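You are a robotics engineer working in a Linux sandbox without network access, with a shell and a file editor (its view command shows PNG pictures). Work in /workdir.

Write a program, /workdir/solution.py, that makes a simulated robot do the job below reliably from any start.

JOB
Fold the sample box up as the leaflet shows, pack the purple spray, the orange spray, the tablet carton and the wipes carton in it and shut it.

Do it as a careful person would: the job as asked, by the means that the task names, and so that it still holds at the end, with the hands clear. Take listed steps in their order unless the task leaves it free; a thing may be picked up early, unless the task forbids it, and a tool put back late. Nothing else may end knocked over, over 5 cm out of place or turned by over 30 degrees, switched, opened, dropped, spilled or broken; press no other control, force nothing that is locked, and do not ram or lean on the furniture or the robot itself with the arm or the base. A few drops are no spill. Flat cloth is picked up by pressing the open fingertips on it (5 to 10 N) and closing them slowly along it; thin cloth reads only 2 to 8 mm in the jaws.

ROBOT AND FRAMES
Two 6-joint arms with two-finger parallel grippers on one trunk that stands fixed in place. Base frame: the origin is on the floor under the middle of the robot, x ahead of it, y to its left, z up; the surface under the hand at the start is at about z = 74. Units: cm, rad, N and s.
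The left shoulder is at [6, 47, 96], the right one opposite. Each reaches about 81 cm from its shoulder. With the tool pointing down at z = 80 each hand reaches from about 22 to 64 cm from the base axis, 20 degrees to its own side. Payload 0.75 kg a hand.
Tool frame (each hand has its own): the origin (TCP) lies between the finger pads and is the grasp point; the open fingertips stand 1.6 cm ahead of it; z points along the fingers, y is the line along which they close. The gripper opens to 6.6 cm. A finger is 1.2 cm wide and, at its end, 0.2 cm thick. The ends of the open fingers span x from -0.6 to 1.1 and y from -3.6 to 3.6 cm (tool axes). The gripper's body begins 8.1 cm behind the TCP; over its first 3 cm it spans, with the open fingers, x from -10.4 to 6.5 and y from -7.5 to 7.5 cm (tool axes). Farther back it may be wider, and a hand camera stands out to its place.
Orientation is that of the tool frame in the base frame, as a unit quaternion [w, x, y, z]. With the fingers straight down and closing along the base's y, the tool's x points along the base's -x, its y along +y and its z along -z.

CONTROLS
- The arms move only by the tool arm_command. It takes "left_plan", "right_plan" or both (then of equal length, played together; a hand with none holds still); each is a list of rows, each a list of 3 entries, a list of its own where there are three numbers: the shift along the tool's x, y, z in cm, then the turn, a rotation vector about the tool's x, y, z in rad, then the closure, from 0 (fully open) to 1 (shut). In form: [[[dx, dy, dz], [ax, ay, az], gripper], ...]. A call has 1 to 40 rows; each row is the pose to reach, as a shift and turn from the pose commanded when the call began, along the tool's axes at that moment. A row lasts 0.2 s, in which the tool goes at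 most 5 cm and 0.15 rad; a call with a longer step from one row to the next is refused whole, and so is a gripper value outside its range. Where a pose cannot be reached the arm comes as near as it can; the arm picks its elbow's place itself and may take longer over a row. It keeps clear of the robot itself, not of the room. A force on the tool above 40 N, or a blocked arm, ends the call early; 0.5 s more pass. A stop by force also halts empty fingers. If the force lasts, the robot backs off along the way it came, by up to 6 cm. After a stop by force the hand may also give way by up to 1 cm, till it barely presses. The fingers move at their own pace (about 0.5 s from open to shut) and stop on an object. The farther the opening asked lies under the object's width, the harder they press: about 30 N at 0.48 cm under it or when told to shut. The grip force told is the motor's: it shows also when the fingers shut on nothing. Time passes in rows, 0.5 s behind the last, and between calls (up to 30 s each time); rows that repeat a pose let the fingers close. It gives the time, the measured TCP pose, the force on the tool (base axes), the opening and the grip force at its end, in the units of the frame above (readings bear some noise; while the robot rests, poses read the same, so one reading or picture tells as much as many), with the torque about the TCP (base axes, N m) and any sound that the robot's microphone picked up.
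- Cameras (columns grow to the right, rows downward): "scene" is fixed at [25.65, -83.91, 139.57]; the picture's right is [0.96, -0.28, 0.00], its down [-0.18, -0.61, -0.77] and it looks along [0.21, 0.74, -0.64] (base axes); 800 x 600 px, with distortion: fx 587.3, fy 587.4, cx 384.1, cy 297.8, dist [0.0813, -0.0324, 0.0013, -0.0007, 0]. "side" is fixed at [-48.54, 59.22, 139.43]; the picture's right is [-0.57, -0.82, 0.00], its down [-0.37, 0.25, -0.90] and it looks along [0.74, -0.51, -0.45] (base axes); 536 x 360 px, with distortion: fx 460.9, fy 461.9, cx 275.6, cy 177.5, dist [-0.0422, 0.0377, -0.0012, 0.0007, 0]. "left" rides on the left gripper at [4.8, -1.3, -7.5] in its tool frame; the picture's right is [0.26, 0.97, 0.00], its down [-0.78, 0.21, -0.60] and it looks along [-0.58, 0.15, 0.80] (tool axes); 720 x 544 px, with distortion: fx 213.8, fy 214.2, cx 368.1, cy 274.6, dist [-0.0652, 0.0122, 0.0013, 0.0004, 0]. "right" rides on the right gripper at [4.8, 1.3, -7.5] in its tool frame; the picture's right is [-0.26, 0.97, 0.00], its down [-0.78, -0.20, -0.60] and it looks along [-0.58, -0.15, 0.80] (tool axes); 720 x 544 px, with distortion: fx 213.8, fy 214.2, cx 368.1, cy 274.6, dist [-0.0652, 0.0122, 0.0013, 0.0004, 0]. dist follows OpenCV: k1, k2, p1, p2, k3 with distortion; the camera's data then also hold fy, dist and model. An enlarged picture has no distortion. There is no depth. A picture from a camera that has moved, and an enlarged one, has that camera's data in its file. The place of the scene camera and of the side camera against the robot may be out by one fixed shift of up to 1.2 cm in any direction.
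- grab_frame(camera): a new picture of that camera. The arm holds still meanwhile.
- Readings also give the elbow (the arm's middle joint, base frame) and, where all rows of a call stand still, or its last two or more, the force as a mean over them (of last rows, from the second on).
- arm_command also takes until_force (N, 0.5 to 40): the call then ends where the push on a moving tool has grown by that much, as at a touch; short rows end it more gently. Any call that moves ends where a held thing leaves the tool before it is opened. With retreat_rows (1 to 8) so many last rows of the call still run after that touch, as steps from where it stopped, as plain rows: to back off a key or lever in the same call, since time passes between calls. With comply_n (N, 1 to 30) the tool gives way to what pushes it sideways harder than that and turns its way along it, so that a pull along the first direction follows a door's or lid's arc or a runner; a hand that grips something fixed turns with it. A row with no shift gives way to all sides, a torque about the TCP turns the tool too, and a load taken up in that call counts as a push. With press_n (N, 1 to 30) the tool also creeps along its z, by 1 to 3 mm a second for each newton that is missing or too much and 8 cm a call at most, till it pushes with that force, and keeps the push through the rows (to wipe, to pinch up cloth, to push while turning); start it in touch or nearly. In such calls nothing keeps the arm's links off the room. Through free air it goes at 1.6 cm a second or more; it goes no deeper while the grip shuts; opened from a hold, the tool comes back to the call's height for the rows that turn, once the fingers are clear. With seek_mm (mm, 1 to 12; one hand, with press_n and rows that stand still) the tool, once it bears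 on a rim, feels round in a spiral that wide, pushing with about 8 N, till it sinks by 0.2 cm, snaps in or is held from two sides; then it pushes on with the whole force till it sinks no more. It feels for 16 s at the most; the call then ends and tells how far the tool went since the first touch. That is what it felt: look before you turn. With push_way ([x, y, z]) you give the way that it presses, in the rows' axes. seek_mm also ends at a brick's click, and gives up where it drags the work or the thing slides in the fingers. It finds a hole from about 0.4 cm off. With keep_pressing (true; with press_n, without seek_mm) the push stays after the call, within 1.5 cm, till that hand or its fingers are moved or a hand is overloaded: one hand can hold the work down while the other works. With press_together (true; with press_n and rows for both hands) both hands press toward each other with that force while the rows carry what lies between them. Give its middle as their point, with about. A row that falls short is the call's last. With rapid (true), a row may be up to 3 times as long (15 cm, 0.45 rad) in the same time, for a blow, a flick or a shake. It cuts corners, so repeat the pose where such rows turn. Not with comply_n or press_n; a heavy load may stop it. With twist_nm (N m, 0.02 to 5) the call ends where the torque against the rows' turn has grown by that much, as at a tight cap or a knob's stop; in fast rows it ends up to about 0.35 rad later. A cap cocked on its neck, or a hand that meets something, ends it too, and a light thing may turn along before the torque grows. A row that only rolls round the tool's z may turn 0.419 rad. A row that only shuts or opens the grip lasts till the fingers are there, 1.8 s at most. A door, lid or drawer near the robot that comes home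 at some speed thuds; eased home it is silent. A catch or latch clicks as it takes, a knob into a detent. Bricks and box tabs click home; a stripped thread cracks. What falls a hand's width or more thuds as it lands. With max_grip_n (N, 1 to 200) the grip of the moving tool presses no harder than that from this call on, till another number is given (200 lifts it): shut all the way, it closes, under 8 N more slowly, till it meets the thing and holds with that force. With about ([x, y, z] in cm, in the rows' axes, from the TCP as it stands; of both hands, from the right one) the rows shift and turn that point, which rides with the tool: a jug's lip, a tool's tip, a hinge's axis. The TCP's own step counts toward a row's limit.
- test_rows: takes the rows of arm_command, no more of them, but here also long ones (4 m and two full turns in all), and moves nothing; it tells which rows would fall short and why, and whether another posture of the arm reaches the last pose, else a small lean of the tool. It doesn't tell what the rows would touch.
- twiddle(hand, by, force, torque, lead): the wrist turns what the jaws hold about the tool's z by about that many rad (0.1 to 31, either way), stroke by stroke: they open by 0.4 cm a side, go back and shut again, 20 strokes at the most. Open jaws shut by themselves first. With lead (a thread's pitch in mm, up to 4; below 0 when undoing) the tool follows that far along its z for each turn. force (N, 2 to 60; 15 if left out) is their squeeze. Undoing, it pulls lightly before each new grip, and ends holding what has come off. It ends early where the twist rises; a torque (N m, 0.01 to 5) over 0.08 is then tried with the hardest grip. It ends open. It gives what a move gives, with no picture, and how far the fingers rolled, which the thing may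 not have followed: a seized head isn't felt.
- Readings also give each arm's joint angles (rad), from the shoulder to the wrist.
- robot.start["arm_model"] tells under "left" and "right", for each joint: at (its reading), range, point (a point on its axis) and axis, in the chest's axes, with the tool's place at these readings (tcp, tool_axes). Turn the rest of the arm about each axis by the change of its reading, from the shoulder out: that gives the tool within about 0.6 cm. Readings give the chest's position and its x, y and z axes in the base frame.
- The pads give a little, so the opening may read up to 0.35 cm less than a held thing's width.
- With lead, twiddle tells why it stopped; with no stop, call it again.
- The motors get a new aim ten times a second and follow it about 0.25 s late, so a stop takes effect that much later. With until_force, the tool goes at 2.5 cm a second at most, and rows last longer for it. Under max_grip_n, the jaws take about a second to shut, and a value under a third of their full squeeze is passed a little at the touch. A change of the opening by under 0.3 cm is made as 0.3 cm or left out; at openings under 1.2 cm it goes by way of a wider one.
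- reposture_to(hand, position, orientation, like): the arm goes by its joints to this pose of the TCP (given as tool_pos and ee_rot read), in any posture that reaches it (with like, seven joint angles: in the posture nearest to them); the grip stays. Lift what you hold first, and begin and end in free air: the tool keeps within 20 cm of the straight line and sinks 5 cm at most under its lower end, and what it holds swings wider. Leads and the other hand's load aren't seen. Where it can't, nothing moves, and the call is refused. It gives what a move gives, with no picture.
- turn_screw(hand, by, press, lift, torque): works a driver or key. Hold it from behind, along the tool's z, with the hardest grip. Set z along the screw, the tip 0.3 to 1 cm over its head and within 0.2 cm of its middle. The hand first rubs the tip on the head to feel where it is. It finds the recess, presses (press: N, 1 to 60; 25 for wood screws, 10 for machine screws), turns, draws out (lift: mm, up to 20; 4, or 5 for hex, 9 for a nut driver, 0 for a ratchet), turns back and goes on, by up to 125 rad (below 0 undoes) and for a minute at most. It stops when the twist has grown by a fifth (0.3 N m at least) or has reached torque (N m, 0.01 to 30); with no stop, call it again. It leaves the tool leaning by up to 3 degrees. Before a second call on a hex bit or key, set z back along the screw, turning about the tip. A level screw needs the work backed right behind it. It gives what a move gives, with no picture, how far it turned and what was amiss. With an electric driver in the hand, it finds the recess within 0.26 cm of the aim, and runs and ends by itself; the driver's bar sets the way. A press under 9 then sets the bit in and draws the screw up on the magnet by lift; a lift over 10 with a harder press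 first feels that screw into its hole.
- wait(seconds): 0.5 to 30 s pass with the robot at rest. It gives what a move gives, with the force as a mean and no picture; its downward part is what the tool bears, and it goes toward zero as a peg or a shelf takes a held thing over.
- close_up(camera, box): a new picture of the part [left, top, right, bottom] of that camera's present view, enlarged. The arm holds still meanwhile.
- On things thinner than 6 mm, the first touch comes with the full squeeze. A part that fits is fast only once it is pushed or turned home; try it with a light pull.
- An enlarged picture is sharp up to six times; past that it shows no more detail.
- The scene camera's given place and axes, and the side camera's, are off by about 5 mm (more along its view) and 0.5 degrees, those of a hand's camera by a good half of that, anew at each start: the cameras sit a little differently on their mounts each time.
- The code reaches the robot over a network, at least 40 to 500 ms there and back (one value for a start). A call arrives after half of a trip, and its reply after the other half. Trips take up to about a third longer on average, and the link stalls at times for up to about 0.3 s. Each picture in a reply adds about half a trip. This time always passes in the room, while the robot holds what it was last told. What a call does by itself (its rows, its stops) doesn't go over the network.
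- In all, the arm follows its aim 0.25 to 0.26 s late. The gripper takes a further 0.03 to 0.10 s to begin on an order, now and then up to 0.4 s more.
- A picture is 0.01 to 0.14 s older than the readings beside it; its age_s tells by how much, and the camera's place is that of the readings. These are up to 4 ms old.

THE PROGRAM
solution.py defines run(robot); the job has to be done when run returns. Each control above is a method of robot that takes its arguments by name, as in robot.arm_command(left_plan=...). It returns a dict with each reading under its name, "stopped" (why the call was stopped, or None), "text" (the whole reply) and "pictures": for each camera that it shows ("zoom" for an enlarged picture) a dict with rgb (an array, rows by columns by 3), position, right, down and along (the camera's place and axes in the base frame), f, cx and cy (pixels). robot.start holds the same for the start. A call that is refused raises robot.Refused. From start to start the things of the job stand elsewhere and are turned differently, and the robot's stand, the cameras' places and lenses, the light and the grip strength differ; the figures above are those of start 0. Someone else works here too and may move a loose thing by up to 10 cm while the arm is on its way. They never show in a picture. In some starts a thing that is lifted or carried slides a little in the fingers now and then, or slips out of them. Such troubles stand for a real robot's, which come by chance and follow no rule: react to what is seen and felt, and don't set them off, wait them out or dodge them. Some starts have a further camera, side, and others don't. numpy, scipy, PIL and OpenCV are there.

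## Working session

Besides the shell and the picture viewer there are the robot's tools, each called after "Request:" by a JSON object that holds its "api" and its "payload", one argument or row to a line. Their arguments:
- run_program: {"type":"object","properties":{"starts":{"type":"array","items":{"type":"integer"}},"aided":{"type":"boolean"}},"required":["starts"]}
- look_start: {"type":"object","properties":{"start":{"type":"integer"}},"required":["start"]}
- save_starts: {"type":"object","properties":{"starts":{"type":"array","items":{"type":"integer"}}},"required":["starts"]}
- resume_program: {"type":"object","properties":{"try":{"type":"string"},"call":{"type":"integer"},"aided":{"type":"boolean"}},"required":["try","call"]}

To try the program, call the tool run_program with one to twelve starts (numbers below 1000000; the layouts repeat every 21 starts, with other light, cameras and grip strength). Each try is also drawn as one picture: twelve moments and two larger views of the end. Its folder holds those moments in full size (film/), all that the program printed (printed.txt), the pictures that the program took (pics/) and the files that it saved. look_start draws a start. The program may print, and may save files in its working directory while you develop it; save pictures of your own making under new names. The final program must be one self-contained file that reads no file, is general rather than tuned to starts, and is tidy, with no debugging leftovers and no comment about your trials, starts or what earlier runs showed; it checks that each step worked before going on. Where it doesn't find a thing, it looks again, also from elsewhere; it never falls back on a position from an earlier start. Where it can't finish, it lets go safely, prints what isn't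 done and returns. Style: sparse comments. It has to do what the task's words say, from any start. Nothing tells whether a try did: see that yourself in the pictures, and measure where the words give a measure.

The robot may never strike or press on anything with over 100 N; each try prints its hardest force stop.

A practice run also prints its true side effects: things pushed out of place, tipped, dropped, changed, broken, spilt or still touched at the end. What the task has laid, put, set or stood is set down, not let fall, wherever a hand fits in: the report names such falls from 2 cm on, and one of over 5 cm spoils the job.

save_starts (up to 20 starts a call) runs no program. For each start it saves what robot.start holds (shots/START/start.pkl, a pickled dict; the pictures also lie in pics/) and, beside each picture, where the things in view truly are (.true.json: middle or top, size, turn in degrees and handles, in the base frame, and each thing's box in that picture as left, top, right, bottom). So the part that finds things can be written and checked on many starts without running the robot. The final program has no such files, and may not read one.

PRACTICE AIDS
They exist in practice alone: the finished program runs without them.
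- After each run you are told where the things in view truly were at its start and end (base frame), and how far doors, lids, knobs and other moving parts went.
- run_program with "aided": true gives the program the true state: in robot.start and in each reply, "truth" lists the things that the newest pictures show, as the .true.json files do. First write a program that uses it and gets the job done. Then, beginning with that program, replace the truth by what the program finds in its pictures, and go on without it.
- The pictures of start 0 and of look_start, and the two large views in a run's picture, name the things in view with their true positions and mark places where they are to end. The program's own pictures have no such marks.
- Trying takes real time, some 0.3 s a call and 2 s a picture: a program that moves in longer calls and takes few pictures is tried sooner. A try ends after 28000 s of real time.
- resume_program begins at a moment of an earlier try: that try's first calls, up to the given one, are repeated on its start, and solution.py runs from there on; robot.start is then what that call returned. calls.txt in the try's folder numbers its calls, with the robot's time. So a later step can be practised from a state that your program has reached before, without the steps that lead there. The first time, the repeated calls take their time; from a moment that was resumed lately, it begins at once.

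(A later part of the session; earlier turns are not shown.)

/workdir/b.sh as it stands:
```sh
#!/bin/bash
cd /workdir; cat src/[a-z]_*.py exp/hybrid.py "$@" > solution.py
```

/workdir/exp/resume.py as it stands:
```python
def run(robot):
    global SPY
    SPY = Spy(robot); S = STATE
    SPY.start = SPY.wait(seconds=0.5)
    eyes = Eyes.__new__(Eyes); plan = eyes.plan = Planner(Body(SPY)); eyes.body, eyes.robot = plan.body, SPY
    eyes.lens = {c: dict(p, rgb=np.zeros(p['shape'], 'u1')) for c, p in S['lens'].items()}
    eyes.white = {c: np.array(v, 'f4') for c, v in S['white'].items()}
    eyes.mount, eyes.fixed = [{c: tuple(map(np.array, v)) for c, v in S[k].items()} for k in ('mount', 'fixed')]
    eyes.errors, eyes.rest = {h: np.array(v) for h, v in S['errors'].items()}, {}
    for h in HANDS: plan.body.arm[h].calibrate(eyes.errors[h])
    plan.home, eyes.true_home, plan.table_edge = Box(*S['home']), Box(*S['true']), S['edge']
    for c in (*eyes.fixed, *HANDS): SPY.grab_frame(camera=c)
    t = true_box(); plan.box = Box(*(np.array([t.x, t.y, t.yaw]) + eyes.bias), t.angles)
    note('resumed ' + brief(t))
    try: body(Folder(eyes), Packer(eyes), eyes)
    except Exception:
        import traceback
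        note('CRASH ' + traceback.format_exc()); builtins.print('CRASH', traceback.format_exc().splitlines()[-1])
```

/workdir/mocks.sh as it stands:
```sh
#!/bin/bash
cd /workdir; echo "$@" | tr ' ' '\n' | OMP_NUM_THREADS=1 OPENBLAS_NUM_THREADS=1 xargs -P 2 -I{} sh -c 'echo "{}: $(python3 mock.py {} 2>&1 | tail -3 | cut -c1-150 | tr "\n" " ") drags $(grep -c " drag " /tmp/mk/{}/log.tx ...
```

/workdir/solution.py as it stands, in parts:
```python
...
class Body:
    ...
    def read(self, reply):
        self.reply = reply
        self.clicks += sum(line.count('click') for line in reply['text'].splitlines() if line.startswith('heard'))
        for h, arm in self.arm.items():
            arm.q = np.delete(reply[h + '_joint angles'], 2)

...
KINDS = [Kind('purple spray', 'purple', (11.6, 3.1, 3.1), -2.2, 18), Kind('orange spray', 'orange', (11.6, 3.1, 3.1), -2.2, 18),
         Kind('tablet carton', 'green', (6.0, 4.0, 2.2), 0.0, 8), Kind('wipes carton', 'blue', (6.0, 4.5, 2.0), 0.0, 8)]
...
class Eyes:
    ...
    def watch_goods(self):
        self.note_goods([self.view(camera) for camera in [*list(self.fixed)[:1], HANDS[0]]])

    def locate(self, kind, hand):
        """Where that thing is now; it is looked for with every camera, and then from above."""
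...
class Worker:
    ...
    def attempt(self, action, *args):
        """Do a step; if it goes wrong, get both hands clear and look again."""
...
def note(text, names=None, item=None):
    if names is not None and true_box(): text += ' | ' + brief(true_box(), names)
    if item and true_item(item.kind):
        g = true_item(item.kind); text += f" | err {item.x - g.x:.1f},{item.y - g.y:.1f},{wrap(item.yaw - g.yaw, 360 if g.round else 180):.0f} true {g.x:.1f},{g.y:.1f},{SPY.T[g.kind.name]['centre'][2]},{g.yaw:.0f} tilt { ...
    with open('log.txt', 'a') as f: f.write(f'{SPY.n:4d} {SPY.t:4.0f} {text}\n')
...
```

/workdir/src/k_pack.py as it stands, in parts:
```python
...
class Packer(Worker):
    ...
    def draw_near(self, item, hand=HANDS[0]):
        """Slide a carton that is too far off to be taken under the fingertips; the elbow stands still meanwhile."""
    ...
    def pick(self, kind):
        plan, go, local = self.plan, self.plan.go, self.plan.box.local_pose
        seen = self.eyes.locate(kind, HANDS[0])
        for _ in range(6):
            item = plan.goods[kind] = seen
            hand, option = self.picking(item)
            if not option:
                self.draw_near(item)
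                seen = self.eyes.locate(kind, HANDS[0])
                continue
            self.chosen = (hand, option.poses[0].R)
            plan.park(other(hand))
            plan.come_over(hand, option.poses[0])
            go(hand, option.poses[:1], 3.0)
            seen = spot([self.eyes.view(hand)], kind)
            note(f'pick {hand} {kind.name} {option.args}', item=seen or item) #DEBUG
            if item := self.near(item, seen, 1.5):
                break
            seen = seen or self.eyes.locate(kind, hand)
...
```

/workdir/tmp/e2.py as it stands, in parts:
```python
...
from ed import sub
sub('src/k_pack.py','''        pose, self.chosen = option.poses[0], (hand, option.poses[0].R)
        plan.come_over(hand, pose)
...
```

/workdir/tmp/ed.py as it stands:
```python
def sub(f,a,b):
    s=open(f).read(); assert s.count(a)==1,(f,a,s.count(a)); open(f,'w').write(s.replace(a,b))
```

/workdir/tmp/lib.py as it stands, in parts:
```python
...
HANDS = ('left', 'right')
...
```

```bash
cd /workdir && cat > tmp/body_far.py <<'P'
def body(folder, packer, eyes):
    plan, kind = eyes.plan, KINDS[2]
    eyes.watch_goods()
    def where():
        item = eyes.locate(kind, 'left'); d = np.hypot(item.x - 6, item.y - 47); note(f'{kind.name} {d:.1f}', item=item); return item, d
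    item, d = where()
    for _ in range(3):
        packer.attempt(packer.draw_near, item)
        item, d = where()
        if d < 71: break
    packer.attempt(packer.pick, kind)
    note(f'held {bool(packer.held)}')
    if packer.held: packer.attempt(packer.put, False)
P
PYTHONPATH=$PYTHONPATH:. python3 mkres.py 107_start63 tmp/body_far.py && python3 -c "import ast;ast.parse(open('solution.py').read())"; grep -n "tablet carton" runs/107_start63/log.txt runs/107_start6/log.txt | cut -c1-150
```

```text
runs/107_start63/log.txt:33: 113  142 tablet carton 67.4 | err 0.1,0.4,-2 true 66.2,16.3,75.1,137 tilt 0
runs/107_start63/log.txt:34: 150  195 tablet carton 72.4 | err -0.4,0.6,1 true 70.6,12.8,75.1,134 tilt 0
runs/107_start63/log.txt:35: 187  241 tablet carton 72.0 | err -0.5,0.5,4 true 70.3,13.1,75.1,134 tilt 0
runs/107_start63/log.txt:36: 224  288 tablet carton 73.3 | err -0.4,0.4,3 true 71.3,12.6,75.1,135 tilt 0
runs/107_start63/log.txt:40: 260  331 tablet carton 66.8 | err -0.3,0.5,2 true 65.5,15.6,75.1,135 tilt 0
runs/107_start63/log.txt:41: 297  377 tablet carton 73.1 | err -0.2,0.5,3 true 70.5,11.6,75.1,135 tilt 0
runs/107_start63/log.txt:42: 334  424 tablet carton 74.9 | err -0.5,0.6,2 true 72.2,10.6,75.1,136 tilt 0
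runs/107_start63/log.txt:43: 371  470 tablet carton 75.1 | err -0.4,0.5,4 true 72.3,10.5,75.1,136 tilt 0
runs/107_start63/log.txt:47: 419  528 tablet carton 75.4 | err -0.4,0.5,0 true 72.5,10.3,75.1,138 tilt 0
runs/107_start63/log.txt:51: 467  585 tablet carton 75.4 | err -0.5,0.5,2 true 72.6,10.1,75.1,138 tilt 0
runs/107_start63/log.txt:55: 515  642 tablet carton 75.7 | err -0.4,0.5,2 true 72.7,10.0,75.1,139 tilt 0
runs/107_start63/log.txt:59: 563  699 tablet carton 75.5 | err -0.6,0.6,4 true 72.7,10.0,75.1,139 tilt 0
runs/107_start63/log.txt:60: 612  760 tablet carton 75.7 | err -0.6,0.6,3 true 72.9,9.9,75.1,139 tilt 0
runs/107_start63/log.txt:61: 661  820 tablet carton 76.1 | err -0.5,0.6,2 true 73.2,9.7,75.1,139 tilt 0
runs/107_start63/log.txt:62: 710  880 tablet carton 76.1 | err -0.6,0.6,4 true 73.2,9.7,75.1,139 tilt 0
runs/107_start63/log.txt:67: 748  933 tablet carton 76.1 | err -0.6,0.5,2 true 73.2,9.7,75.1,139 tilt 0
runs/107_start63/log.txt:71: 796  990 tablet carton 76.1 | err -0.5,0.6,2 true 73.2,9.7,75.1,139 tilt 0
runs/107_start63/log.txt:75: 844 1048 tablet carton 76.1 | err -0.6,0.6,3 true 73.2,9.7,75.1,139 tilt 0
runs/107_start63/log.txt:79: 892 1106 tablet carton 76.0 | err -0.6,0.6,3 true 73.2,9.7,75.1,139 tilt 0
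runs/107_start6/log.txt:33: 111  143 tablet carton 70.5 | err 0.7,-0.1,-1 true 71.8,23.4,75.1,26 tilt 0
runs/107_start6/log.txt:34: 148  195 tablet carton 74.8 | err 1.1,-0.1,67 true 75.5,22.5,75.1,36 tilt 0
runs/107_start6/log.txt:36: 189  243 tablet carton 74.8 | err 1.1,-0.1,69 true 75.5,22.5,75.1,36 tilt 0
runs/107_start6/log.txt:38: 230  292 tablet carton 75.2 | err 1.6,-0.1,64 true 75.5,22.5,75.1,36 tilt 0
runs/107_start6/log.txt:40: 271  340 tablet carton 75.0 | err 1.3,-0.1,66 true 75.5,22.5,75.1,36 tilt 0
runs/107_start6/log.txt:42: 312  388 tablet carton 75.0 | err 1.3,-0.1,63 true 75.5,22.5,75.1,36 tilt 0
runs/107_start6/log.txt:43: 349  434 tablet carton 76.5 | err 1.1,-0.2,68 true 77.0,21.6,75.1,55 tilt 0
runs/107_start6/log.txt:45: 390  482 tablet carton 76.6 | err 1.2,-0.2,68 true 77.0,21.6,75.1,55 tilt 0
runs/107_start6/log.txt:47: 431  530 tablet carton 76.5 | err 1.2,0.1,47 true 77.0,21.6,75.1,55 tilt 0
runs/107_start6/log.txt:49: 472  578 tablet carton 76.4 | err 1.0,-0.2,68 true 77.0,21.6,75.1,55 tilt 0
runs/107_start6/log.txt:51: 513  626 tablet carton 76.7 | err 1.3,-0.2,68 true 77.0,21.6,75.1,55 tilt 0
runs/107_start6/log.txt:53: 554  674 tablet carton 76.1 | err 0.7,0.1,47 true 77.0,21.6,75.1,55 tilt 0
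runs/107_start6/log.txt:55: 595  722 tablet carton 76.7 | err 1.3,-0.2,65 true 77.0,21.6,75.1,55 tilt 0
runs/107_start6/log.txt:57: 636  770 tablet carton 76.7 | err 1.3,-0.2,64 true 77.0,21.6,75.1,55 tilt 0
runs/107_start6/log.txt:59: 677  818 tablet carton 76.5 | err 1.1,-0.2,64 true 77.0,21.6,75.1,55 tilt 0
```

Request:
{"api": "resume_program", "payload": {
  "try": "107_start63",
  "call": 371,
  "aided": true
}}

```text
start 63: the program ran to its end; ended at 602 s after 107 calls; force stops 0; side effects: none; picture: runs/109_start63/film.png
truly, at the start (base frame, cm): sample box middle [43.4, -14.5, 74.1], turned 165.0 degrees; purple spray middle [31.5, 19.7, 76.1], turned -25.0 degrees; sample box inside top [43.3, -14.6, 74.3], turned 165.0 degrees; orange spray middle [37.3, 17.0, 76.1], turned -25.0 degrees; tablet carton middle [66.2, 16.3, 75.1], turned 137.0 degrees; wipes carton middle [54.1, 18.5, 75.0], turned 91.0 degrees; sample box right side middle [31.7, -11.3, 74.1], turned to 0.0 degrees (shut 90.0, open 0.0); sample box right back ear middle [29.0, -21.4, 74.1], turned to 0.0 degrees (shut 90.0, open 0.0); sample box right front ear middle [34.6, -0.9, 74.1], turned to -0.0 degrees (shut 90.0, open 0.0); sample box back wall middle [40.6, -24.7, 74.1], turned to -0.0 degrees (shut 90.0, open 0.0); sample box front wall middle [46.2, -4.3, 74.1], turned to -0.0 degrees (shut 90.0, open 0.0); sample box right lid wing middle [27.2, -31.7, 74.1], turned to 0.0 degrees (shut 90.0, open 0.0); sample box wall top middle [46.9, -1.6, 74.1], turned to -0.0 degrees (shut 90.0, open 0.0); bottle rest middle [34.3, 18.3, 74.6], turned -25.0 degrees; sample box inner wall middle [47.6, 1.0, 74.1], turned to 0.0 degrees (shut 90.0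, open 0.0); sample box lid middle [37.9, -34.4, 74.1], turned to 0.0 degrees (shut 90.0, open 0.0)
truly, at the end (base frame, cm): sample box middle [43.4, -14.5, 74.1], turned 165.0 degrees; purple spray middle [31.5, 19.7, 76.1], turned -25.0 degrees; sample box inside top [43.3, -14.6, 74.3], turned 165.0 degrees; orange spray middle [37.3, 17.0, 76.1], turned -25.0 degrees; tablet carton middle [56.5, 9.2, 75.1], turned -179.0 degrees; wipes carton middle [54.0, 18.5, 75.0], turned 91.0 degrees; sample box inner wall middle [47.6, 1.0, 74.1], turned to 0.0 degrees (shut 90.0, open 0.0); sample box wall top middle [46.9, -1.6, 74.1], turned to -0.0 degrees (shut 90.0, open 0.0); sample box front wall middle [46.2, -4.3, 74.1], turned to -0.0 degrees (shut 90.0, open 0.0); sample box left front ear middle [57.8, -7.3, 74.1], turned to -0.0 degrees (shut 90.0, open 0.0); bottle rest middle [34.3, 18.3, 74.6], turned -25.0 degrees; sample box right front ear middle [34.6, -0.9, 74.1], turned to -0.0 degrees (shut 90.0, open 0.0); sample box right lid wing middle [27.2, -31.7, 74.1], turned to 0.0 degrees (shut 90.0, open 0.0); sample box lid middle [37.9, -34.4, 74.1], turned to 0.0 degrees (shut 90.0, open 0.0); sample box lid flap middle [35.4, -43.6, 74.1], turned to 0.0 degrees (shut 90.0, open 0.0); sample box right back ear middle [29.0, -21.4, 74.1], turned to 0.0 degrees (shut 90.0, open 0.0)
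truly, parts that move: sample box right side turns from 90 (shut) to 0 (open) degrees: 0 at the start, 0 to 0 on the way, 0 at the end; sample box right back ear turns from 90 (shut) to 0 (open) degrees: 0 at the start, 0 to 0 on the way, 0 at the end; sample box right front ear turns from 90 (shut) to 0 (open) degrees: -0 at the start, -0 to -0 on the way, -0 at the end; sample box back wall turns from 90 (shut) to 0 (open) degrees: -0 at the start, -0 to -0 on the way, -0 at the end; sample box front wall turns from 90 (shut) to 0 (open) degrees: -0 at the start, -0 to -0 on the way, -0 at the end; sample box right lid wing turns from 90 (shut) to 0 (open) degrees: 0 at the start, 0 to 0 on the way, 0 at the end; sample box wall top turns from 90 (shut) to 0 (open) degrees: -0 at the start, -0 to -0 on the way, -0 at the end; sample box inner wall turns from 90 (shut) to 0 (open) degrees: 0 at the start, 0 to 0 on the way, 0 at the end
```

```bash
cd /workdir; cut -c1-200 runs/109_start63/log.txt
```

```text
   5  471 resumed (43.4,-14.5,-15) 
   8  471 tablet carton 74.9 | err -0.6,0.5,2 true 72.3,10.5,75.1,136 tilt 0
  30  500 draw [28.52 69.12 42.07  0.18 18.42 84.29] 0 | err -0.2,0.4,4 true 72.3,10.5,75.1,136 tilt 0
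  37  512 draw [28.46 69.23 41.84  0.18 18.54 84.29] 0 | err -0.0,0.4,0 true 72.3,10.5,75.1,136 tilt 0
  46  526   drawn -0.19 [ 0.2   0.08 -0.  ] [29.8, -16.4, -8.2]
  67  551 tablet carton 70.6 | err -0.4,0.4,2 true 68.4,12.8,75.1,137 tilt 0
  76  562 pick left tablet carton (Grip(spin=0, lean=46, along=1.2, width=4.0), 10) | err -0.1,0.5,0 true 68.4,12.8,75.1,137 tilt 0
  79  565   between True | err -0.0,0.5,2 true 68.4,12.8,75.1,137 tilt 0
  81  567    miss left -0.47 [0.07 0.04]
  83  572   gripped 4.11 6.6N [ 0.22 -0.22] | err -0.3,0.4,1 true 68.6,12.9,75.1,136 tilt 0
  85  574 held True
  97  593 put [ 5.94 25.64  0.3 ] -165 cost 21.4 op 4.11 | err -0.5,0.0,0 true 56.5,9.0,82.3,180 tilt 9
 103  598   down -0.81 off [0.08 0.15] [-0.04  0.24] op 3.93 | err -0.5,-0.2,-1 true 56.5,9.2,75.1,-179 tilt 0
```

Request:
{"api": "resume_program", "payload": {
  "try": "107_start63",
  "call": 710,
  "aided": true
}}

```text
start 63: the program ran to its end; ended at 1236 s after 280 calls; force stops 1, the hardest at 40 N; side effects: none; picture: runs/110_start63/film.png
truly, at the start (base frame, cm): sample box middle [43.4, -14.5, 74.1], turned 165.0 degrees; purple spray middle [31.5, 19.7, 76.1], turned -25.0 degrees; sample box inside top [43.3, -14.6, 74.3], turned 165.0 degrees; orange spray middle [37.3, 17.0, 76.1], turned -25.0 degrees; tablet carton middle [66.2, 16.3, 75.1], turned 137.0 degrees; wipes carton middle [54.1, 18.5, 75.0], turned 91.0 degrees; sample box right side middle [31.7, -11.3, 74.1], turned to 0.0 degrees (shut 90.0, open 0.0); sample box right back ear middle [29.0, -21.4, 74.1], turned to 0.0 degrees (shut 90.0, open 0.0); sample box right front ear middle [34.6, -0.9, 74.1], turned to -0.0 degrees (shut 90.0, open 0.0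); sample box back wall middle [40.6, -24.7, 74.1], turned to -0.0 degrees (shut 90.0, open 0.0); sample box front wall middle [46.2, -4.3, 74.1], turned to -0.0 degrees (shut 90.0, open 0.0); sample box right lid wing middle [27.2, -31.7, 74.1], turned to 0.0 degrees (shut 90.0, open 0.0); sample box wall top middle [46.9, -1.6, 74.1], turned to -0.0 degrees (shut 90.0, open 0.0); bottle rest middle [34.3, 18.3, 74.6], turned -25.0 degrees; sample box inner wall middle [47.6, 1.0, 74.1], turned to 0.0 degrees (shut 90.0, open 0.0); sample box lid middle [37.9, -34.4, 74.1], turned to 0.0 degrees (shut 90.0, open 0.0)
truly, at the end (base frame, cm): sample box middle [43.4, -14.5, 74.1], turned 165.0 degrees; purple spray middle [31.5, 19.7, 76.1], turned -25.0 degrees; sample box inside top [43.3, -14.6, 74.3], turned 165.0 degrees; orange spray middle [37.3, 17.0, 76.1], turned -25.0 degrees; tablet carton middle [73.3, 10.0, 75.1], turned 139.0 degrees; wipes carton middle [54.0, 18.5, 75.0], turned 91.0 degrees; sample box inner wall middle [47.6, 1.0, 74.1], turned to 0.0 degrees (shut 90.0, open 0.0); sample box right lid wing middle [27.2, -31.7, 74.1], turned to 0.0 degrees (shut 90.0, open 0.0); sample box wall top middle [46.9, -1.6, 74.1], turned to -0.0 degrees (shut 90.0, open 0.0); sample box left front ear middle [57.8, -7.3, 74.1], turned to -0.0 degrees (shut 90.0, open 0.0); sample box lid middle [37.9, -34.4, 74.1], turned to 0.0 degrees (shut 90.0, open 0.0); bottle rest middle [34.3, 18.3, 74.6], turned -25.0 degrees; sample box lid flap middle [35.4, -43.6, 74.1], turned to 0.0 degrees (shut 90.0, open 0.0); sample box front wall middle [46.2, -4.3, 74.1], turned to -0.0 degrees (shut 90.0, open 0.0); sample box right back ear middle [29.0, -21.4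, 74.1], turned to 0.0 degrees (shut 90.0, open 0.0); sample box back wall middle [40.6, -24.7, 74.1], turned to -0.0 degrees (shut 90.0, open 0.0)
truly, parts that move: sample box right side turns from 90 (shut) to 0 (open) degrees: 0 at the start, 0 to 0 on the way, 0 at the end; sample box right back ear turns from 90 (shut) to 0 (open) degrees: 0 at the start, 0 to 0 on the way, 0 at the end; sample box right front ear turns from 90 (shut) to 0 (open) degrees: -0 at the start, -0 to -0 on the way, -0 at the end; sample box back wall turns from 90 (shut) to 0 (open) degrees: -0 at the start, -0 to -0 on the way, -0 at the end; sample box front wall turns from 90 (shut) to 0 (open) degrees: -0 at the start, -0 to -0 on the way, -0 at the end; sample box right lid wing turns from 90 (shut) to 0 (open) degrees: 0 at the start, 0 to 0 on the way, 0 at the end; sample box wall top turns from 90 (shut) to 0 (open) degrees: -0 at the start, -0 to -0 on the way, -0 at the end; sample box inner wall turns from 90 (shut) to 0 (open) degrees: 0 at the start, 0 to 0 on the way, 0 at the end
```

```bash
cd /workdir; cut -c1-200 runs/110_start63/log.txt
```

```text
   5  882 resumed (43.4,-14.5,-15) 
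   8  882 tablet carton 76.2 | err -0.5,0.6,2 true 73.2,9.7,75.1,139 tilt 0
  30  912 draw [28.67 68.94 42.46  0.17 18.22 84.29] -70 | err -0.2,0.5,-2 true 73.2,9.7,75.1,139 tilt 0
  37  920 draw [28.75 69.25 41.8   0.17 18.56 84.3 ] -70 | err -0.1,0.4,0 true 73.2,9.7,75.1,139 tilt 0
  46  935   drawn -1.72 [-0.59  0.37 -0.  ] [20.4, -8.6, -10.0]
  67  960 tablet carton 76.0 | err -0.6,0.6,-1 true 73.2,9.8,75.1,139 tilt 0
  89  985 draw [28.64 68.96 42.4   0.17 18.25 84.29] -70 | err -0.1,0.4,2 true 73.2,9.8,75.1,139 tilt 0
  96  994 draw [28.67 69.04 42.25  0.17 18.33 84.29] -70 | err -0.1,0.4,0 true 73.2,9.8,75.1,139 tilt 0
 105 1009   drawn -1.87 [-0.78  0.37 -0.  ] [-6.0, 2.0, -6.7]
 126 1033 tablet carton 76.1 | err -0.4,0.6,-1 true 73.2,9.9,75.1,139 tilt 0
 148 1059 draw [28.51 69.07 42.18  0.18 18.37 84.29] -70 | err -0.1,0.5,-1 true 73.2,9.9,75.1,139 tilt 0
 155 1068 draw [28.54 68.99 42.34  0.18 18.28 84.29] -70 | err -0.1,0.4,-1 true 73.2,9.9,75.1,139 tilt 0
 164 1082   drawn -1.92 [-0.69  0.26 -0.  ] [29.5, -14.1, -12.4]
 185 1107 tablet carton 76.0 | err -0.6,0.5,0 true 73.3,10.0,75.1,139 tilt 0
 208 1134 draw [28.48 69.11 42.1   0.18 18.41 84.29] -70 | err -0.1,0.4,0 true 73.3,10.0,75.1,139 tilt 0
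 215 1142 draw [28.51 69.07 42.18  0.18 18.37 84.29] -70 | err -0.1,0.4,-1 true 73.3,10.0,75.1,139 tilt 0
 224 1157   drawn -1.90 [-0.86  0.29 -0.  ] [-5.2, 2.5, -6.6]
 267 1210 draw [28.53 69.1  42.12  0.18 18.4  84.29] -70 | err -0.2,0.4,2 true 73.3,10.0,75.1,139 tilt 0
 270 1218 !! stopped in row 24 (left hand): the force on the tool passed its limit at 40 N, of 24
 280 1235 held False
```

```bash
cd /workdir && PYTHONPATH=$PYTHONPATH:. python3 mkres.py 107_start6 tmp/body_far.py && python3 -c "import ast;ast.parse(open('solution.py').read())"
```

```text
(no output)
```

Request:
{"api": "resume_program", "payload": {
  "try": "107_start6",
  "call": 349,
  "aided": true
}}

```text
start 6: the program ran to its end; ended at 1116 s after 549 calls; force stops 0; side effects: none; picture: runs/111_start6/film.png
truly, at the start (base frame, cm): sample box middle [47.9, -7.4, 74.1], turned -165.0 degrees; purple spray middle [39.1, 17.7, 76.1], turned 92.0 degrees; sample box inside top [47.9, -7.5, 74.3], turned -165.0 degrees; orange spray middle [38.9, 24.1, 76.1], turned 92.0 degrees; tablet carton middle [71.8, 23.4, 75.1], turned 26.0 degrees; wipes carton middle [59.1, 24.7, 75.0], turned 72.0 degrees; bottle rest middle [39.1, 20.9, 74.6], turned 92.0 degrees; sample box right front ear middle [33.4, -0.2, 74.1], turned to -0.0 degrees (shut 90.0, open 0.0); sample box right side middle [36.3, -10.6, 74.1], turned to 0.0 degrees (shut 90.0, open 0.0); sample box front wall middle [45.1, 2.8, 74.1], turned to -0.0 degrees (shut 90.0, open 0.0); sample box wall top middle [44.4, 5.5, 74.1], turned to -0.0 degrees (shut 90.0, open 0.0); sample box inner wall middle [43.7, 8.1, 74.1], turned to 0.0 degrees (shut 90.0, open 0.0); sample box right back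 ear middle [39.1, -20.7, 74.1], turned to 0.0 degrees (shut 90.0, open 0.0); sample box back wall middle [50.7, -17.6, 74.1], turned to -0.0 degrees (shut 90.0, open 0.0); sample box left front ear middle [56.7, 6.2, 74.1], turned to -0.0 degrees (shut 90.0, open 0.0)
truly, at the end (base frame, cm): sample box middle [47.9, -7.4, 74.1], turned -165.0 degrees; purple spray middle [39.1, 17.7, 76.1], turned 92.0 degrees; sample box inside top [47.9, -7.5, 74.3], turned -165.0 degrees; orange spray middle [38.9, 24.1, 76.1], turned 92.0 degrees; tablet carton middle [76.7, 20.0, 75.1], turned 47.0 degrees; wipes carton middle [65.4, 18.0, 75.0], turned 37.0 degrees; sample box left front ear middle [56.7, 6.2, 74.1], turned to -0.0 degrees (shut 90.0, open 0.0); bottle rest middle [39.1, 20.9, 74.6], turned 92.0 degrees; sample box inner wall middle [43.7, 8.1, 74.1], turned to 0.0 degrees (shut 90.0, open 0.0); sample box wall top middle [44.4, 5.5, 74.1], turned to -0.0 degrees (shut 90.0, open 0.0); sample box right lid wing middle [42.8, -30.5, 74.1], turned to 0.0 degrees (shut 90.0, open 0.0); sample box front wall middle [45.1, 2.8, 74.1], turned to -0.0 degrees (shut 90.0, open 0.0); sample box right back ear middle [39.1, -20.7, 74.1], turned to 0.0 degrees (shut 90.0, open 0.0); sample box left side middle [59.5, -4.2, 74.1], turned to 0.0 degrees (shut 90.0, open 0.0); sample box right side middle [36.3, -10.6, 74.1], turned to 0.0 degrees (shut 90.0, open 0.0); box leaflet middle [76.5, -8.2, 87.3], turned -75.0 degrees
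truly, parts that move: sample box right front ear turns from 90 (shut) to 0 (open) degrees: -0 at the start, -0 to -0 on the way, -0 at the end; sample box right side turns from 90 (shut) to 0 (open) degrees: 0 at the start, 0 to 0 on the way, 0 at the end; sample box front wall turns from 90 (shut) to 0 (open) degrees: -0 at the start, -0 to -0 on the way, -0 at the end; sample box wall top turns from 90 (shut) to 0 (open) degrees: -0 at the start, -0 to -0 on the way, -0 at the end; sample box inner wall turns from 90 (shut) to 0 (open) degrees: 0 at the start, 0 to 0 on the way, 0 at the end; sample box right back ear turns from 90 (shut) to 0 (open) degrees: 0 at the start, 0 to 0 on the way, 0 at the end; sample box back wall turns from 90 (shut) to 0 (open) degrees: -0 at the start, -0 to -0 on the way, -0 at the end; sample box left front ear turns from 90 (shut) to 0 (open) degrees: -0 at the start, -0 to -0 on the way, -0 at the end
```

```bash
cd /workdir; cut -c1-200 runs/111_start6/log.txt; cat src/e_goods.py
```

```text
   5  436 resumed (47.9,-7.4,15) 
   8  436 tablet carton 76.5 | err 1.1,-0.2,70 true 77.0,21.6,75.1,55 tilt 0
  30  466 draw [17.91 69.19 42.71  5.54 18.34 87.71] 60 | err 0.3,0.0,6 true 77.0,21.6,75.1,55 tilt 0
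  37  475 draw [17.92 68.98 43.16  5.56 18.11 87.69] 60 | err 0.2,0.0,5 true 77.0,21.6,75.1,55 tilt 0
  46  490   drawn -0.67 [-0.23  0.19 -0.  ] [14.1, -5.6, -6.7]
  67  514 tablet carton 75.1 | err 0.0,0.2,1 true 76.4,20.8,75.1,50 tilt 0
  89  542 draw [18.84 68.3  43.23  4.88 18.71 -1.5 ] 60 | err 0.3,0.1,2 true 76.4,20.8,75.1,50 tilt 0
  96  550 draw [18.88 68.36 43.11  4.87 18.77 -1.49] 60 | err 0.3,0.0,2 true 76.4,20.8,75.1,50 tilt 0
 105  566   drawn -0.81 [-0.3   0.38 -0.  ] [12.4, -3.7, -6.1]
 126  590 tablet carton 75.3 | err 0.2,0.1,4 true 76.4,20.8,75.1,50 tilt 0
 148  616 draw [18.8  69.11 42.14  4.9  17.99 -1.52] 40 | err 0.2,0.2,1 true 76.4,20.8,75.1,50 tilt 0
 155  624 draw [18.86 68.37 43.08  4.87 18.79 -1.49] 60 | err 0.3,0.1,2 true 76.4,20.8,75.1,50 tilt 0
 164  639   drawn -0.70 [-0.09 -0.   -0.  ] [26.5, -10.2, -10.0]
 185  663 tablet carton 75.2 | err 0.1,0.1,8 true 76.4,20.8,75.1,50 tilt 0
 208  690 draw [18.93 68.14 43.28  4.85 19.32 -1.48] 60 | err 0.2,-0.0,1 true 76.4,20.8,75.1,50 tilt 0
 215  699 draw [18.81 67.97 43.63  4.86 19.14 -1.49] 60 | err 0.2,0.2,1 true 76.4,20.8,75.1,50 tilt 0
 224  714   drawn -0.82 [-0.3   0.21 -0.  ] [9.8, -2.7, -6.2]
 267  764 draw [18.88 68.03 43.51  4.86 19.2  -1.48] 60 | err 0.2,0.1,1 true 76.4,20.8,75.1,50 tilt 0
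 274  773 draw [18.82 69.16 41.74  4.86 18.84 -1.48] 40 | err 0.2,0.2,0 true 76.4,20.8,75.1,50 tilt 0
 283  788   drawn -1.01 [-0.44  0.39 -0.  ] [18.6, -6.5, -7.4]
 326  839 draw [19.29 68.73 42.33  4.85 19.17 -1.47] 70 | err 0.3,0.1,2 true 76.7,20.0,75.1,47 tilt 0
 333  848 draw [19.25 69.11 41.84  4.86 18.79 -1.48] 60 | err 0.3,0.2,0 true 76.7,20.0,75.1,47 tilt 0
 342  862   drawn -1.45 [-0.46  0.32 -0.  ] [20.1, -6.9, -8.8]
 385  914 draw [19.26 69.03 42.29  4.9  17.91 -1.52] 60 | err 0.3,0.2,-0 true 76.7,20.0,75.1,47 tilt 0
 392  922 draw [19.28 69.24 41.85  4.89 18.14 -1.51] 60 | err 0.3,0.1,2 true 76.7,20.0,75.1,47 tilt 0
 401  937   drawn -1.53 [-0.57  0.23 -0.  ] [29.8, -12.5, -10.5]
 444  988 draw [19.35 69.17 41.7   4.86 18.86 -1.48] 60 | err 0.2,0.1,1 true 76.7,20.0,75.1,47 tilt 0
 451  996 draw [19.33 68.98 42.09  4.87 18.66 -1.49] 60 | err 0.2,0.1,0 true 76.7,20.0,75.1,47 tilt 0
 460 1011   drawn -1.30 [-0.4  0.2 -0. ] [25.5, -10.0, -11.1]
 503 1062 draw [19.27 69.18 41.7   4.86 18.86 -1.48] 60 | err 0.3,0.2,0 true 76.7,20.0,75.1,47 tilt 0
 510 1070 draw [19.21 69.06 42.23  4.9  17.95 -1.52] 60 | err 0.3,0.2,0 true 76.7,20.0,75.1,47 tilt 0
 519 1085   drawn -1.64 [-0.67  0.2  -0.  ] [23.5, -9.3, -10.8]
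 540 1109 !! the tablet carton does not stay where it is
 549 1115 held False
# ---------------------------------------------------------------- the goods

Kind = namedtuple('Kind', 'name colour size grasp squeeze')
KINDS = [Kind('purple spray', 'purple', (11.6, 3.1, 3.1), -2.2, 18), Kind('orange spray', 'orange', (11.6, 3.1, 3.1), -2.2, 18),
         Kind('tablet carton', 'green', (6.0, 4.0, 2.2), 0.0, 8), Kind('wipes carton', 'blue', (6.0, 4.5, 2.0), 0.0, 8)]
# log(red / green) and log(blue / green)
PALETTE = {'white': (0, 0), 'card': (0.18, -0.22), 'wall': (-0.17, 0.08), 'teal': (-0.6, 0.04), 'yellow': (0.04, -0.4),
           'orange': (0.4, -0.48), 'purple': (0.1, 0.28), 'green': (-0.36, -0.2), 'blue': (-0.34, 0.34), 'salmon': (0.21, -0.1)}
SHADE = {name: index + 1 for index, name in enumerate(PALETTE)}
BLURRED = [('blue', 'wall'), ('green', 'wall'), ('green', 'teal'), ('orange', 'yellow'), ('yellow', 'orange'), ('white', 'wall'),
           ('salmon', 'card'), ('salmon', 'white')]
WORTH = np.pad([[(1.5 if drawn == seen else 0 if (drawn, seen) in BLURRED else -0.6) * (0.4 if drawn == 'white' else 1)
                 for seen in PALETTE] for drawn in PALETTE], (1, 0))


def rod(start, end, radius, count=2):
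    return np.array([(x, radius * cosd(a), 1.55 + radius * sind(a)) for x in np.linspace(start, end, count) for a in range(0, 360, 30)])


@functools.cache
def parts_of(kind):
    """(corners, shade) of the convex parts that show; x runs along the thing from its middle, z up from its underside."""
    length, width, height = kind.size
    if width == height:
        cuts, shades = (-5.7, -3.8, -3.55, -1.5, -0.6, 0.35), ('yellow', kind.colour, 'white', kind.colour, 'yellow')
        return [(rod(a, b, 1.3 if shade == 'yellow' else 1.5), SHADE[shade]) for a, b, shade in zip(cuts, cuts[1:], shades)] + [
            (rod(1.2, 5.4, 0.8), SHADE['purple' if kind.colour == 'purple' else 'salmon'])]
    return [(block((-length / 2, length / 2), (-width / 2, width / 2), (0, height)), SHADE[kind.colour]),
            (block((-2.5, 2.5), (-0.35 * width, 0.35 * width), (height,)), SHADE['white'])]


@functools.cache
def cloud_of(kind):
    length, width, height = kind.size
    if width == height:
        return np.vstack([rod(-5.8, 0.6, 1.55, 10), rod(1.2, 5.8, 1.05, 7)])
    return block(np.linspace(-length, length, 11) / 2, np.linspace(-width, width, 8) / 2, (0, height / 2, height))


class Item(namedtuple('Item', 'kind x y yaw')):
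    """One of the goods where it lies: on the table, the rest or the box's floor, which are all within 3 mm of BASE."""
    BASE = TABLE + CARD

    @property
    def round(self):
        return self.kind.size[1] == self.kind.size[2]

    @property
    def origin(self):
        return np.array([self.x, self.y, self.BASE])

    def world(self, points):
        return np.asarray(points) @ about(UP, self.yaw).T + self.origin

    def points(self):
        return self.world(cloud_of(self.kind))

    def ground(self):
        """The item and, under a spray, its part of the rest."""
        return np.vstack([self.points(), self.world(block(range(-6, 7), (-3.3, -2, 2, 3.3)[:4 * self.round], (0.3,)).reshape(-1, 3))])

    def meets(self, item, margin):
        outlines = [((a.x, a.y), np.add(a.kind.size[:2], margin).tolist(), a.yaw) for a in (self, item)]
        return cv2.rotatedRectangleIntersection(*outlines)[0] > 0

    def grasp(self, grip, wider, roll=0):
        """The pose that takes it with that grip, rolled about its middle."""
        middle = UP * self.kind.size[2] / 2
        pose = standing(np.array([grip.along, 0, 0.85]), about(EY, grip.lean) @ DOWN, min(grip.width + wider, OPEN))
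        R = about(UP, self.yaw + grip.spin) @ about(EX, roll)
        return Pose(self.world(middle + EX * self.kind.grasp) + R @ (pose.p - middle), R @ pose.R, pose.w)


def shades_of(view):
    """For each pixel the nearest colour of the palette; 0 where it is dark or hidden."""
    if view.shades is None:
        red, green, blue = np.moveaxis(np.log(view.rgb + 0.1), 2, 0)
        nearest = np.argmin([(red - green - a) ** 2 + (blue - green - b) ** 2 for a, b in PALETTE.values()], axis=0) + 1
        nearest[(nearest == SHADE['salmon']) & (view.rgb[..., 0] < 0.7)] = SHADE['card']
        view.shades = (nearest * (view.free > 0.5) * (view.rgb.max(2) > np.where(nearest > SHADE['teal'], 0.22, DARK))).astype('u1')
    return view.shades


def likeness(view, item):
    """The areas (cm2) of the item that the picture bears out less those that it belies, and both together."""
    shades, depth = shades_of(view), (item.origin - view.t) @ view.R[:, 2]
    parts = sorted(((item.world(corners), shade) for corners, shade in parts_of(item.kind)),
                   key=lambda part: -np.linalg.norm(part[0].mean(0) - view.t))
    outlines = [view.pixels(corners) for corners, _ in parts]
    (left, top), (right, bottom) = np.clip([np.vstack(outlines).min(0), np.vstack(outlines).max(0) + 2], 0, shades.shape[::-1]).astype(int)
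    if depth < 6 or left == right or top == bottom:
        return np.zeros(2)
    drawn = np.zeros((bottom - top, right - left), 'u1')
    for outline, (_, shade) in zip(outlines, parts):
        cv2.fillConvexPoly(drawn, cv2.convexHull(((outline - [left, top]) * 16).astype('i4')), shade, shift=4)
    worth = WORTH[drawn, shades[top:bottom, left:right]]
    return np.array([worth.sum(), np.abs(worth).sum()]) * (depth / view.f[0]) ** 2 * depth / np.linalg.norm(item.origin - view.t)


def spot(views, kind):
    """The thing of that kind where the pictures show it, or None."""
    def score(place):
        return sum(max(likeness(view, Item(kind, *place))[0], -2) for view in views)

    seeds = []
    for view in views:
        _, _, stats, middles = cv2.connectedComponentsWithStats((shades_of(view) == SHADE[kind.colour]).astype('u1'))
        for index in 1 + np.argsort(-stats[1:, cv2.CC_STAT_AREA])[:6]:
            ray = view.R @ [*(middles[index] - view.c) / view.f, 1]
            x, y, _ = view.t + ray * (TABLE + 2 - view.t[2]) / min(ray[2], -0.01)
            if stats[index, cv2.CC_STAT_AREA] > 8 and 12 < x < 90 and abs(y) < 50:
                seeds.append((x, y))
    if not seeds:
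        return None
    behind = 1.0 if kind.grasp else 0.0
    found = [climb(score, max(((x + behind * cosd(yaw), y + behind * sind(yaw), yaw) for x, y in seeds), key=score),
                   np.diag([1.0, 1.0, 12]), 2) for yaw in range(0, 360, 30)]
    item = Item(kind, *climb(score, max(found, key=lambda entry: entry[1])[0], np.diag([0.2, 0.2, 3]), 2)[0])
    return item if any(good > 6 and good > 0.5 * both for good, both in (likeness(view, item) for view in views)) else None
```

```bash
cd /workdir && python3 - <<'P'
import sys; sys.path.insert(0,'tmp')
from ed import sub
sub('src/k_pack.py', """            if not option:
                self.draw_near(item)
                seen = self.eyes.locate(kind, HANDS[0])
                continue
""", """            if not option:
                return self.draw_near(item)
""")
sub('src/k_pack.py', """        seen = self.eyes.locate(kind, HANDS[0])
        for _ in range(6):
""", """        seen = self.eyes.locate(kind, HANDS[0])
        for _ in range(4):
""")
P
./b.sh; time ./mocks.sh $(seq 0 19)
```

```text
0: the box is folded, packed and shut mock ok 1391.5999999999992 550  drags 3 puts 4 !! 1
1: the box is folded, packed and shut mock ok 1593.199999999998 624  drags 9 puts 4 !! 1
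2: the box is folded, packed and shut mock ok 1484.1999999999994 582  drags 6 puts 4 !! 1
3: the box is folded, packed and shut mock ok 1536.9999999999982 605  drags 8 puts 4 !! 1
4: the box is folded, packed and shut mock ok 1502.9999999999993 599  drags 6 puts 4 !! 1
5: the box is folded, packed and shut mock ok 1643.7999999999988 643  drags 8 puts 5 !! 1
7: the box is folded, packed and shut mock ok 1411.999999999999 557  drags 3 puts 4 !! 1
6: the box is folded, packed and shut mock ok 1672.5999999999985 640  drags 10 puts 4 !! 1
8: the box is folded, packed and shut mock ok 1545.3999999999994 595  drags 7 puts 4 !! 1
9: the box is folded, packed and shut mock ok 1569.3999999999983 623  drags 8 puts 4 !! 1
10: the box is folded, packed and shut mock ok 1588.1999999999982 614  drags 8 puts 4 !! 1
11: the box is folded, packed and shut mock ok 1623.9999999999986 634  drags 9 puts 4 !! 1
12: the box is folded, packed and shut mock ok 1463.9999999999989 580  drags 6 puts 4 !! 1
13: the box is folded, packed and shut mock ok 1532.9999999999995 599  drags 7 puts 4 !! 1
14: the box is folded, packed and shut mock ok 1517.7999999999981 591  drags 5 puts 4 !! 1
15: the box is folded, packed and shut mock ok 1508.799999999999 597  drags 7 puts 4 !! 1
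16: the box is folded, packed and shut mock ok 1462.799999999999 577  drags 5 puts 4 !! 1
17: the box is folded, packed and shut mock ok 1419.5999999999988 563  drags 4 puts 4 !! 1
18: the box is folded, packed and shut mock ok 1561.1999999999996 607  drags 8 puts 4 !! 1
19: the box is folded, packed and shut mock ok 1663.7999999999988 646  drags 10 puts 4 !! 1
real	4m8.702s
user	8m1.340s
sys	0m1.180s
```

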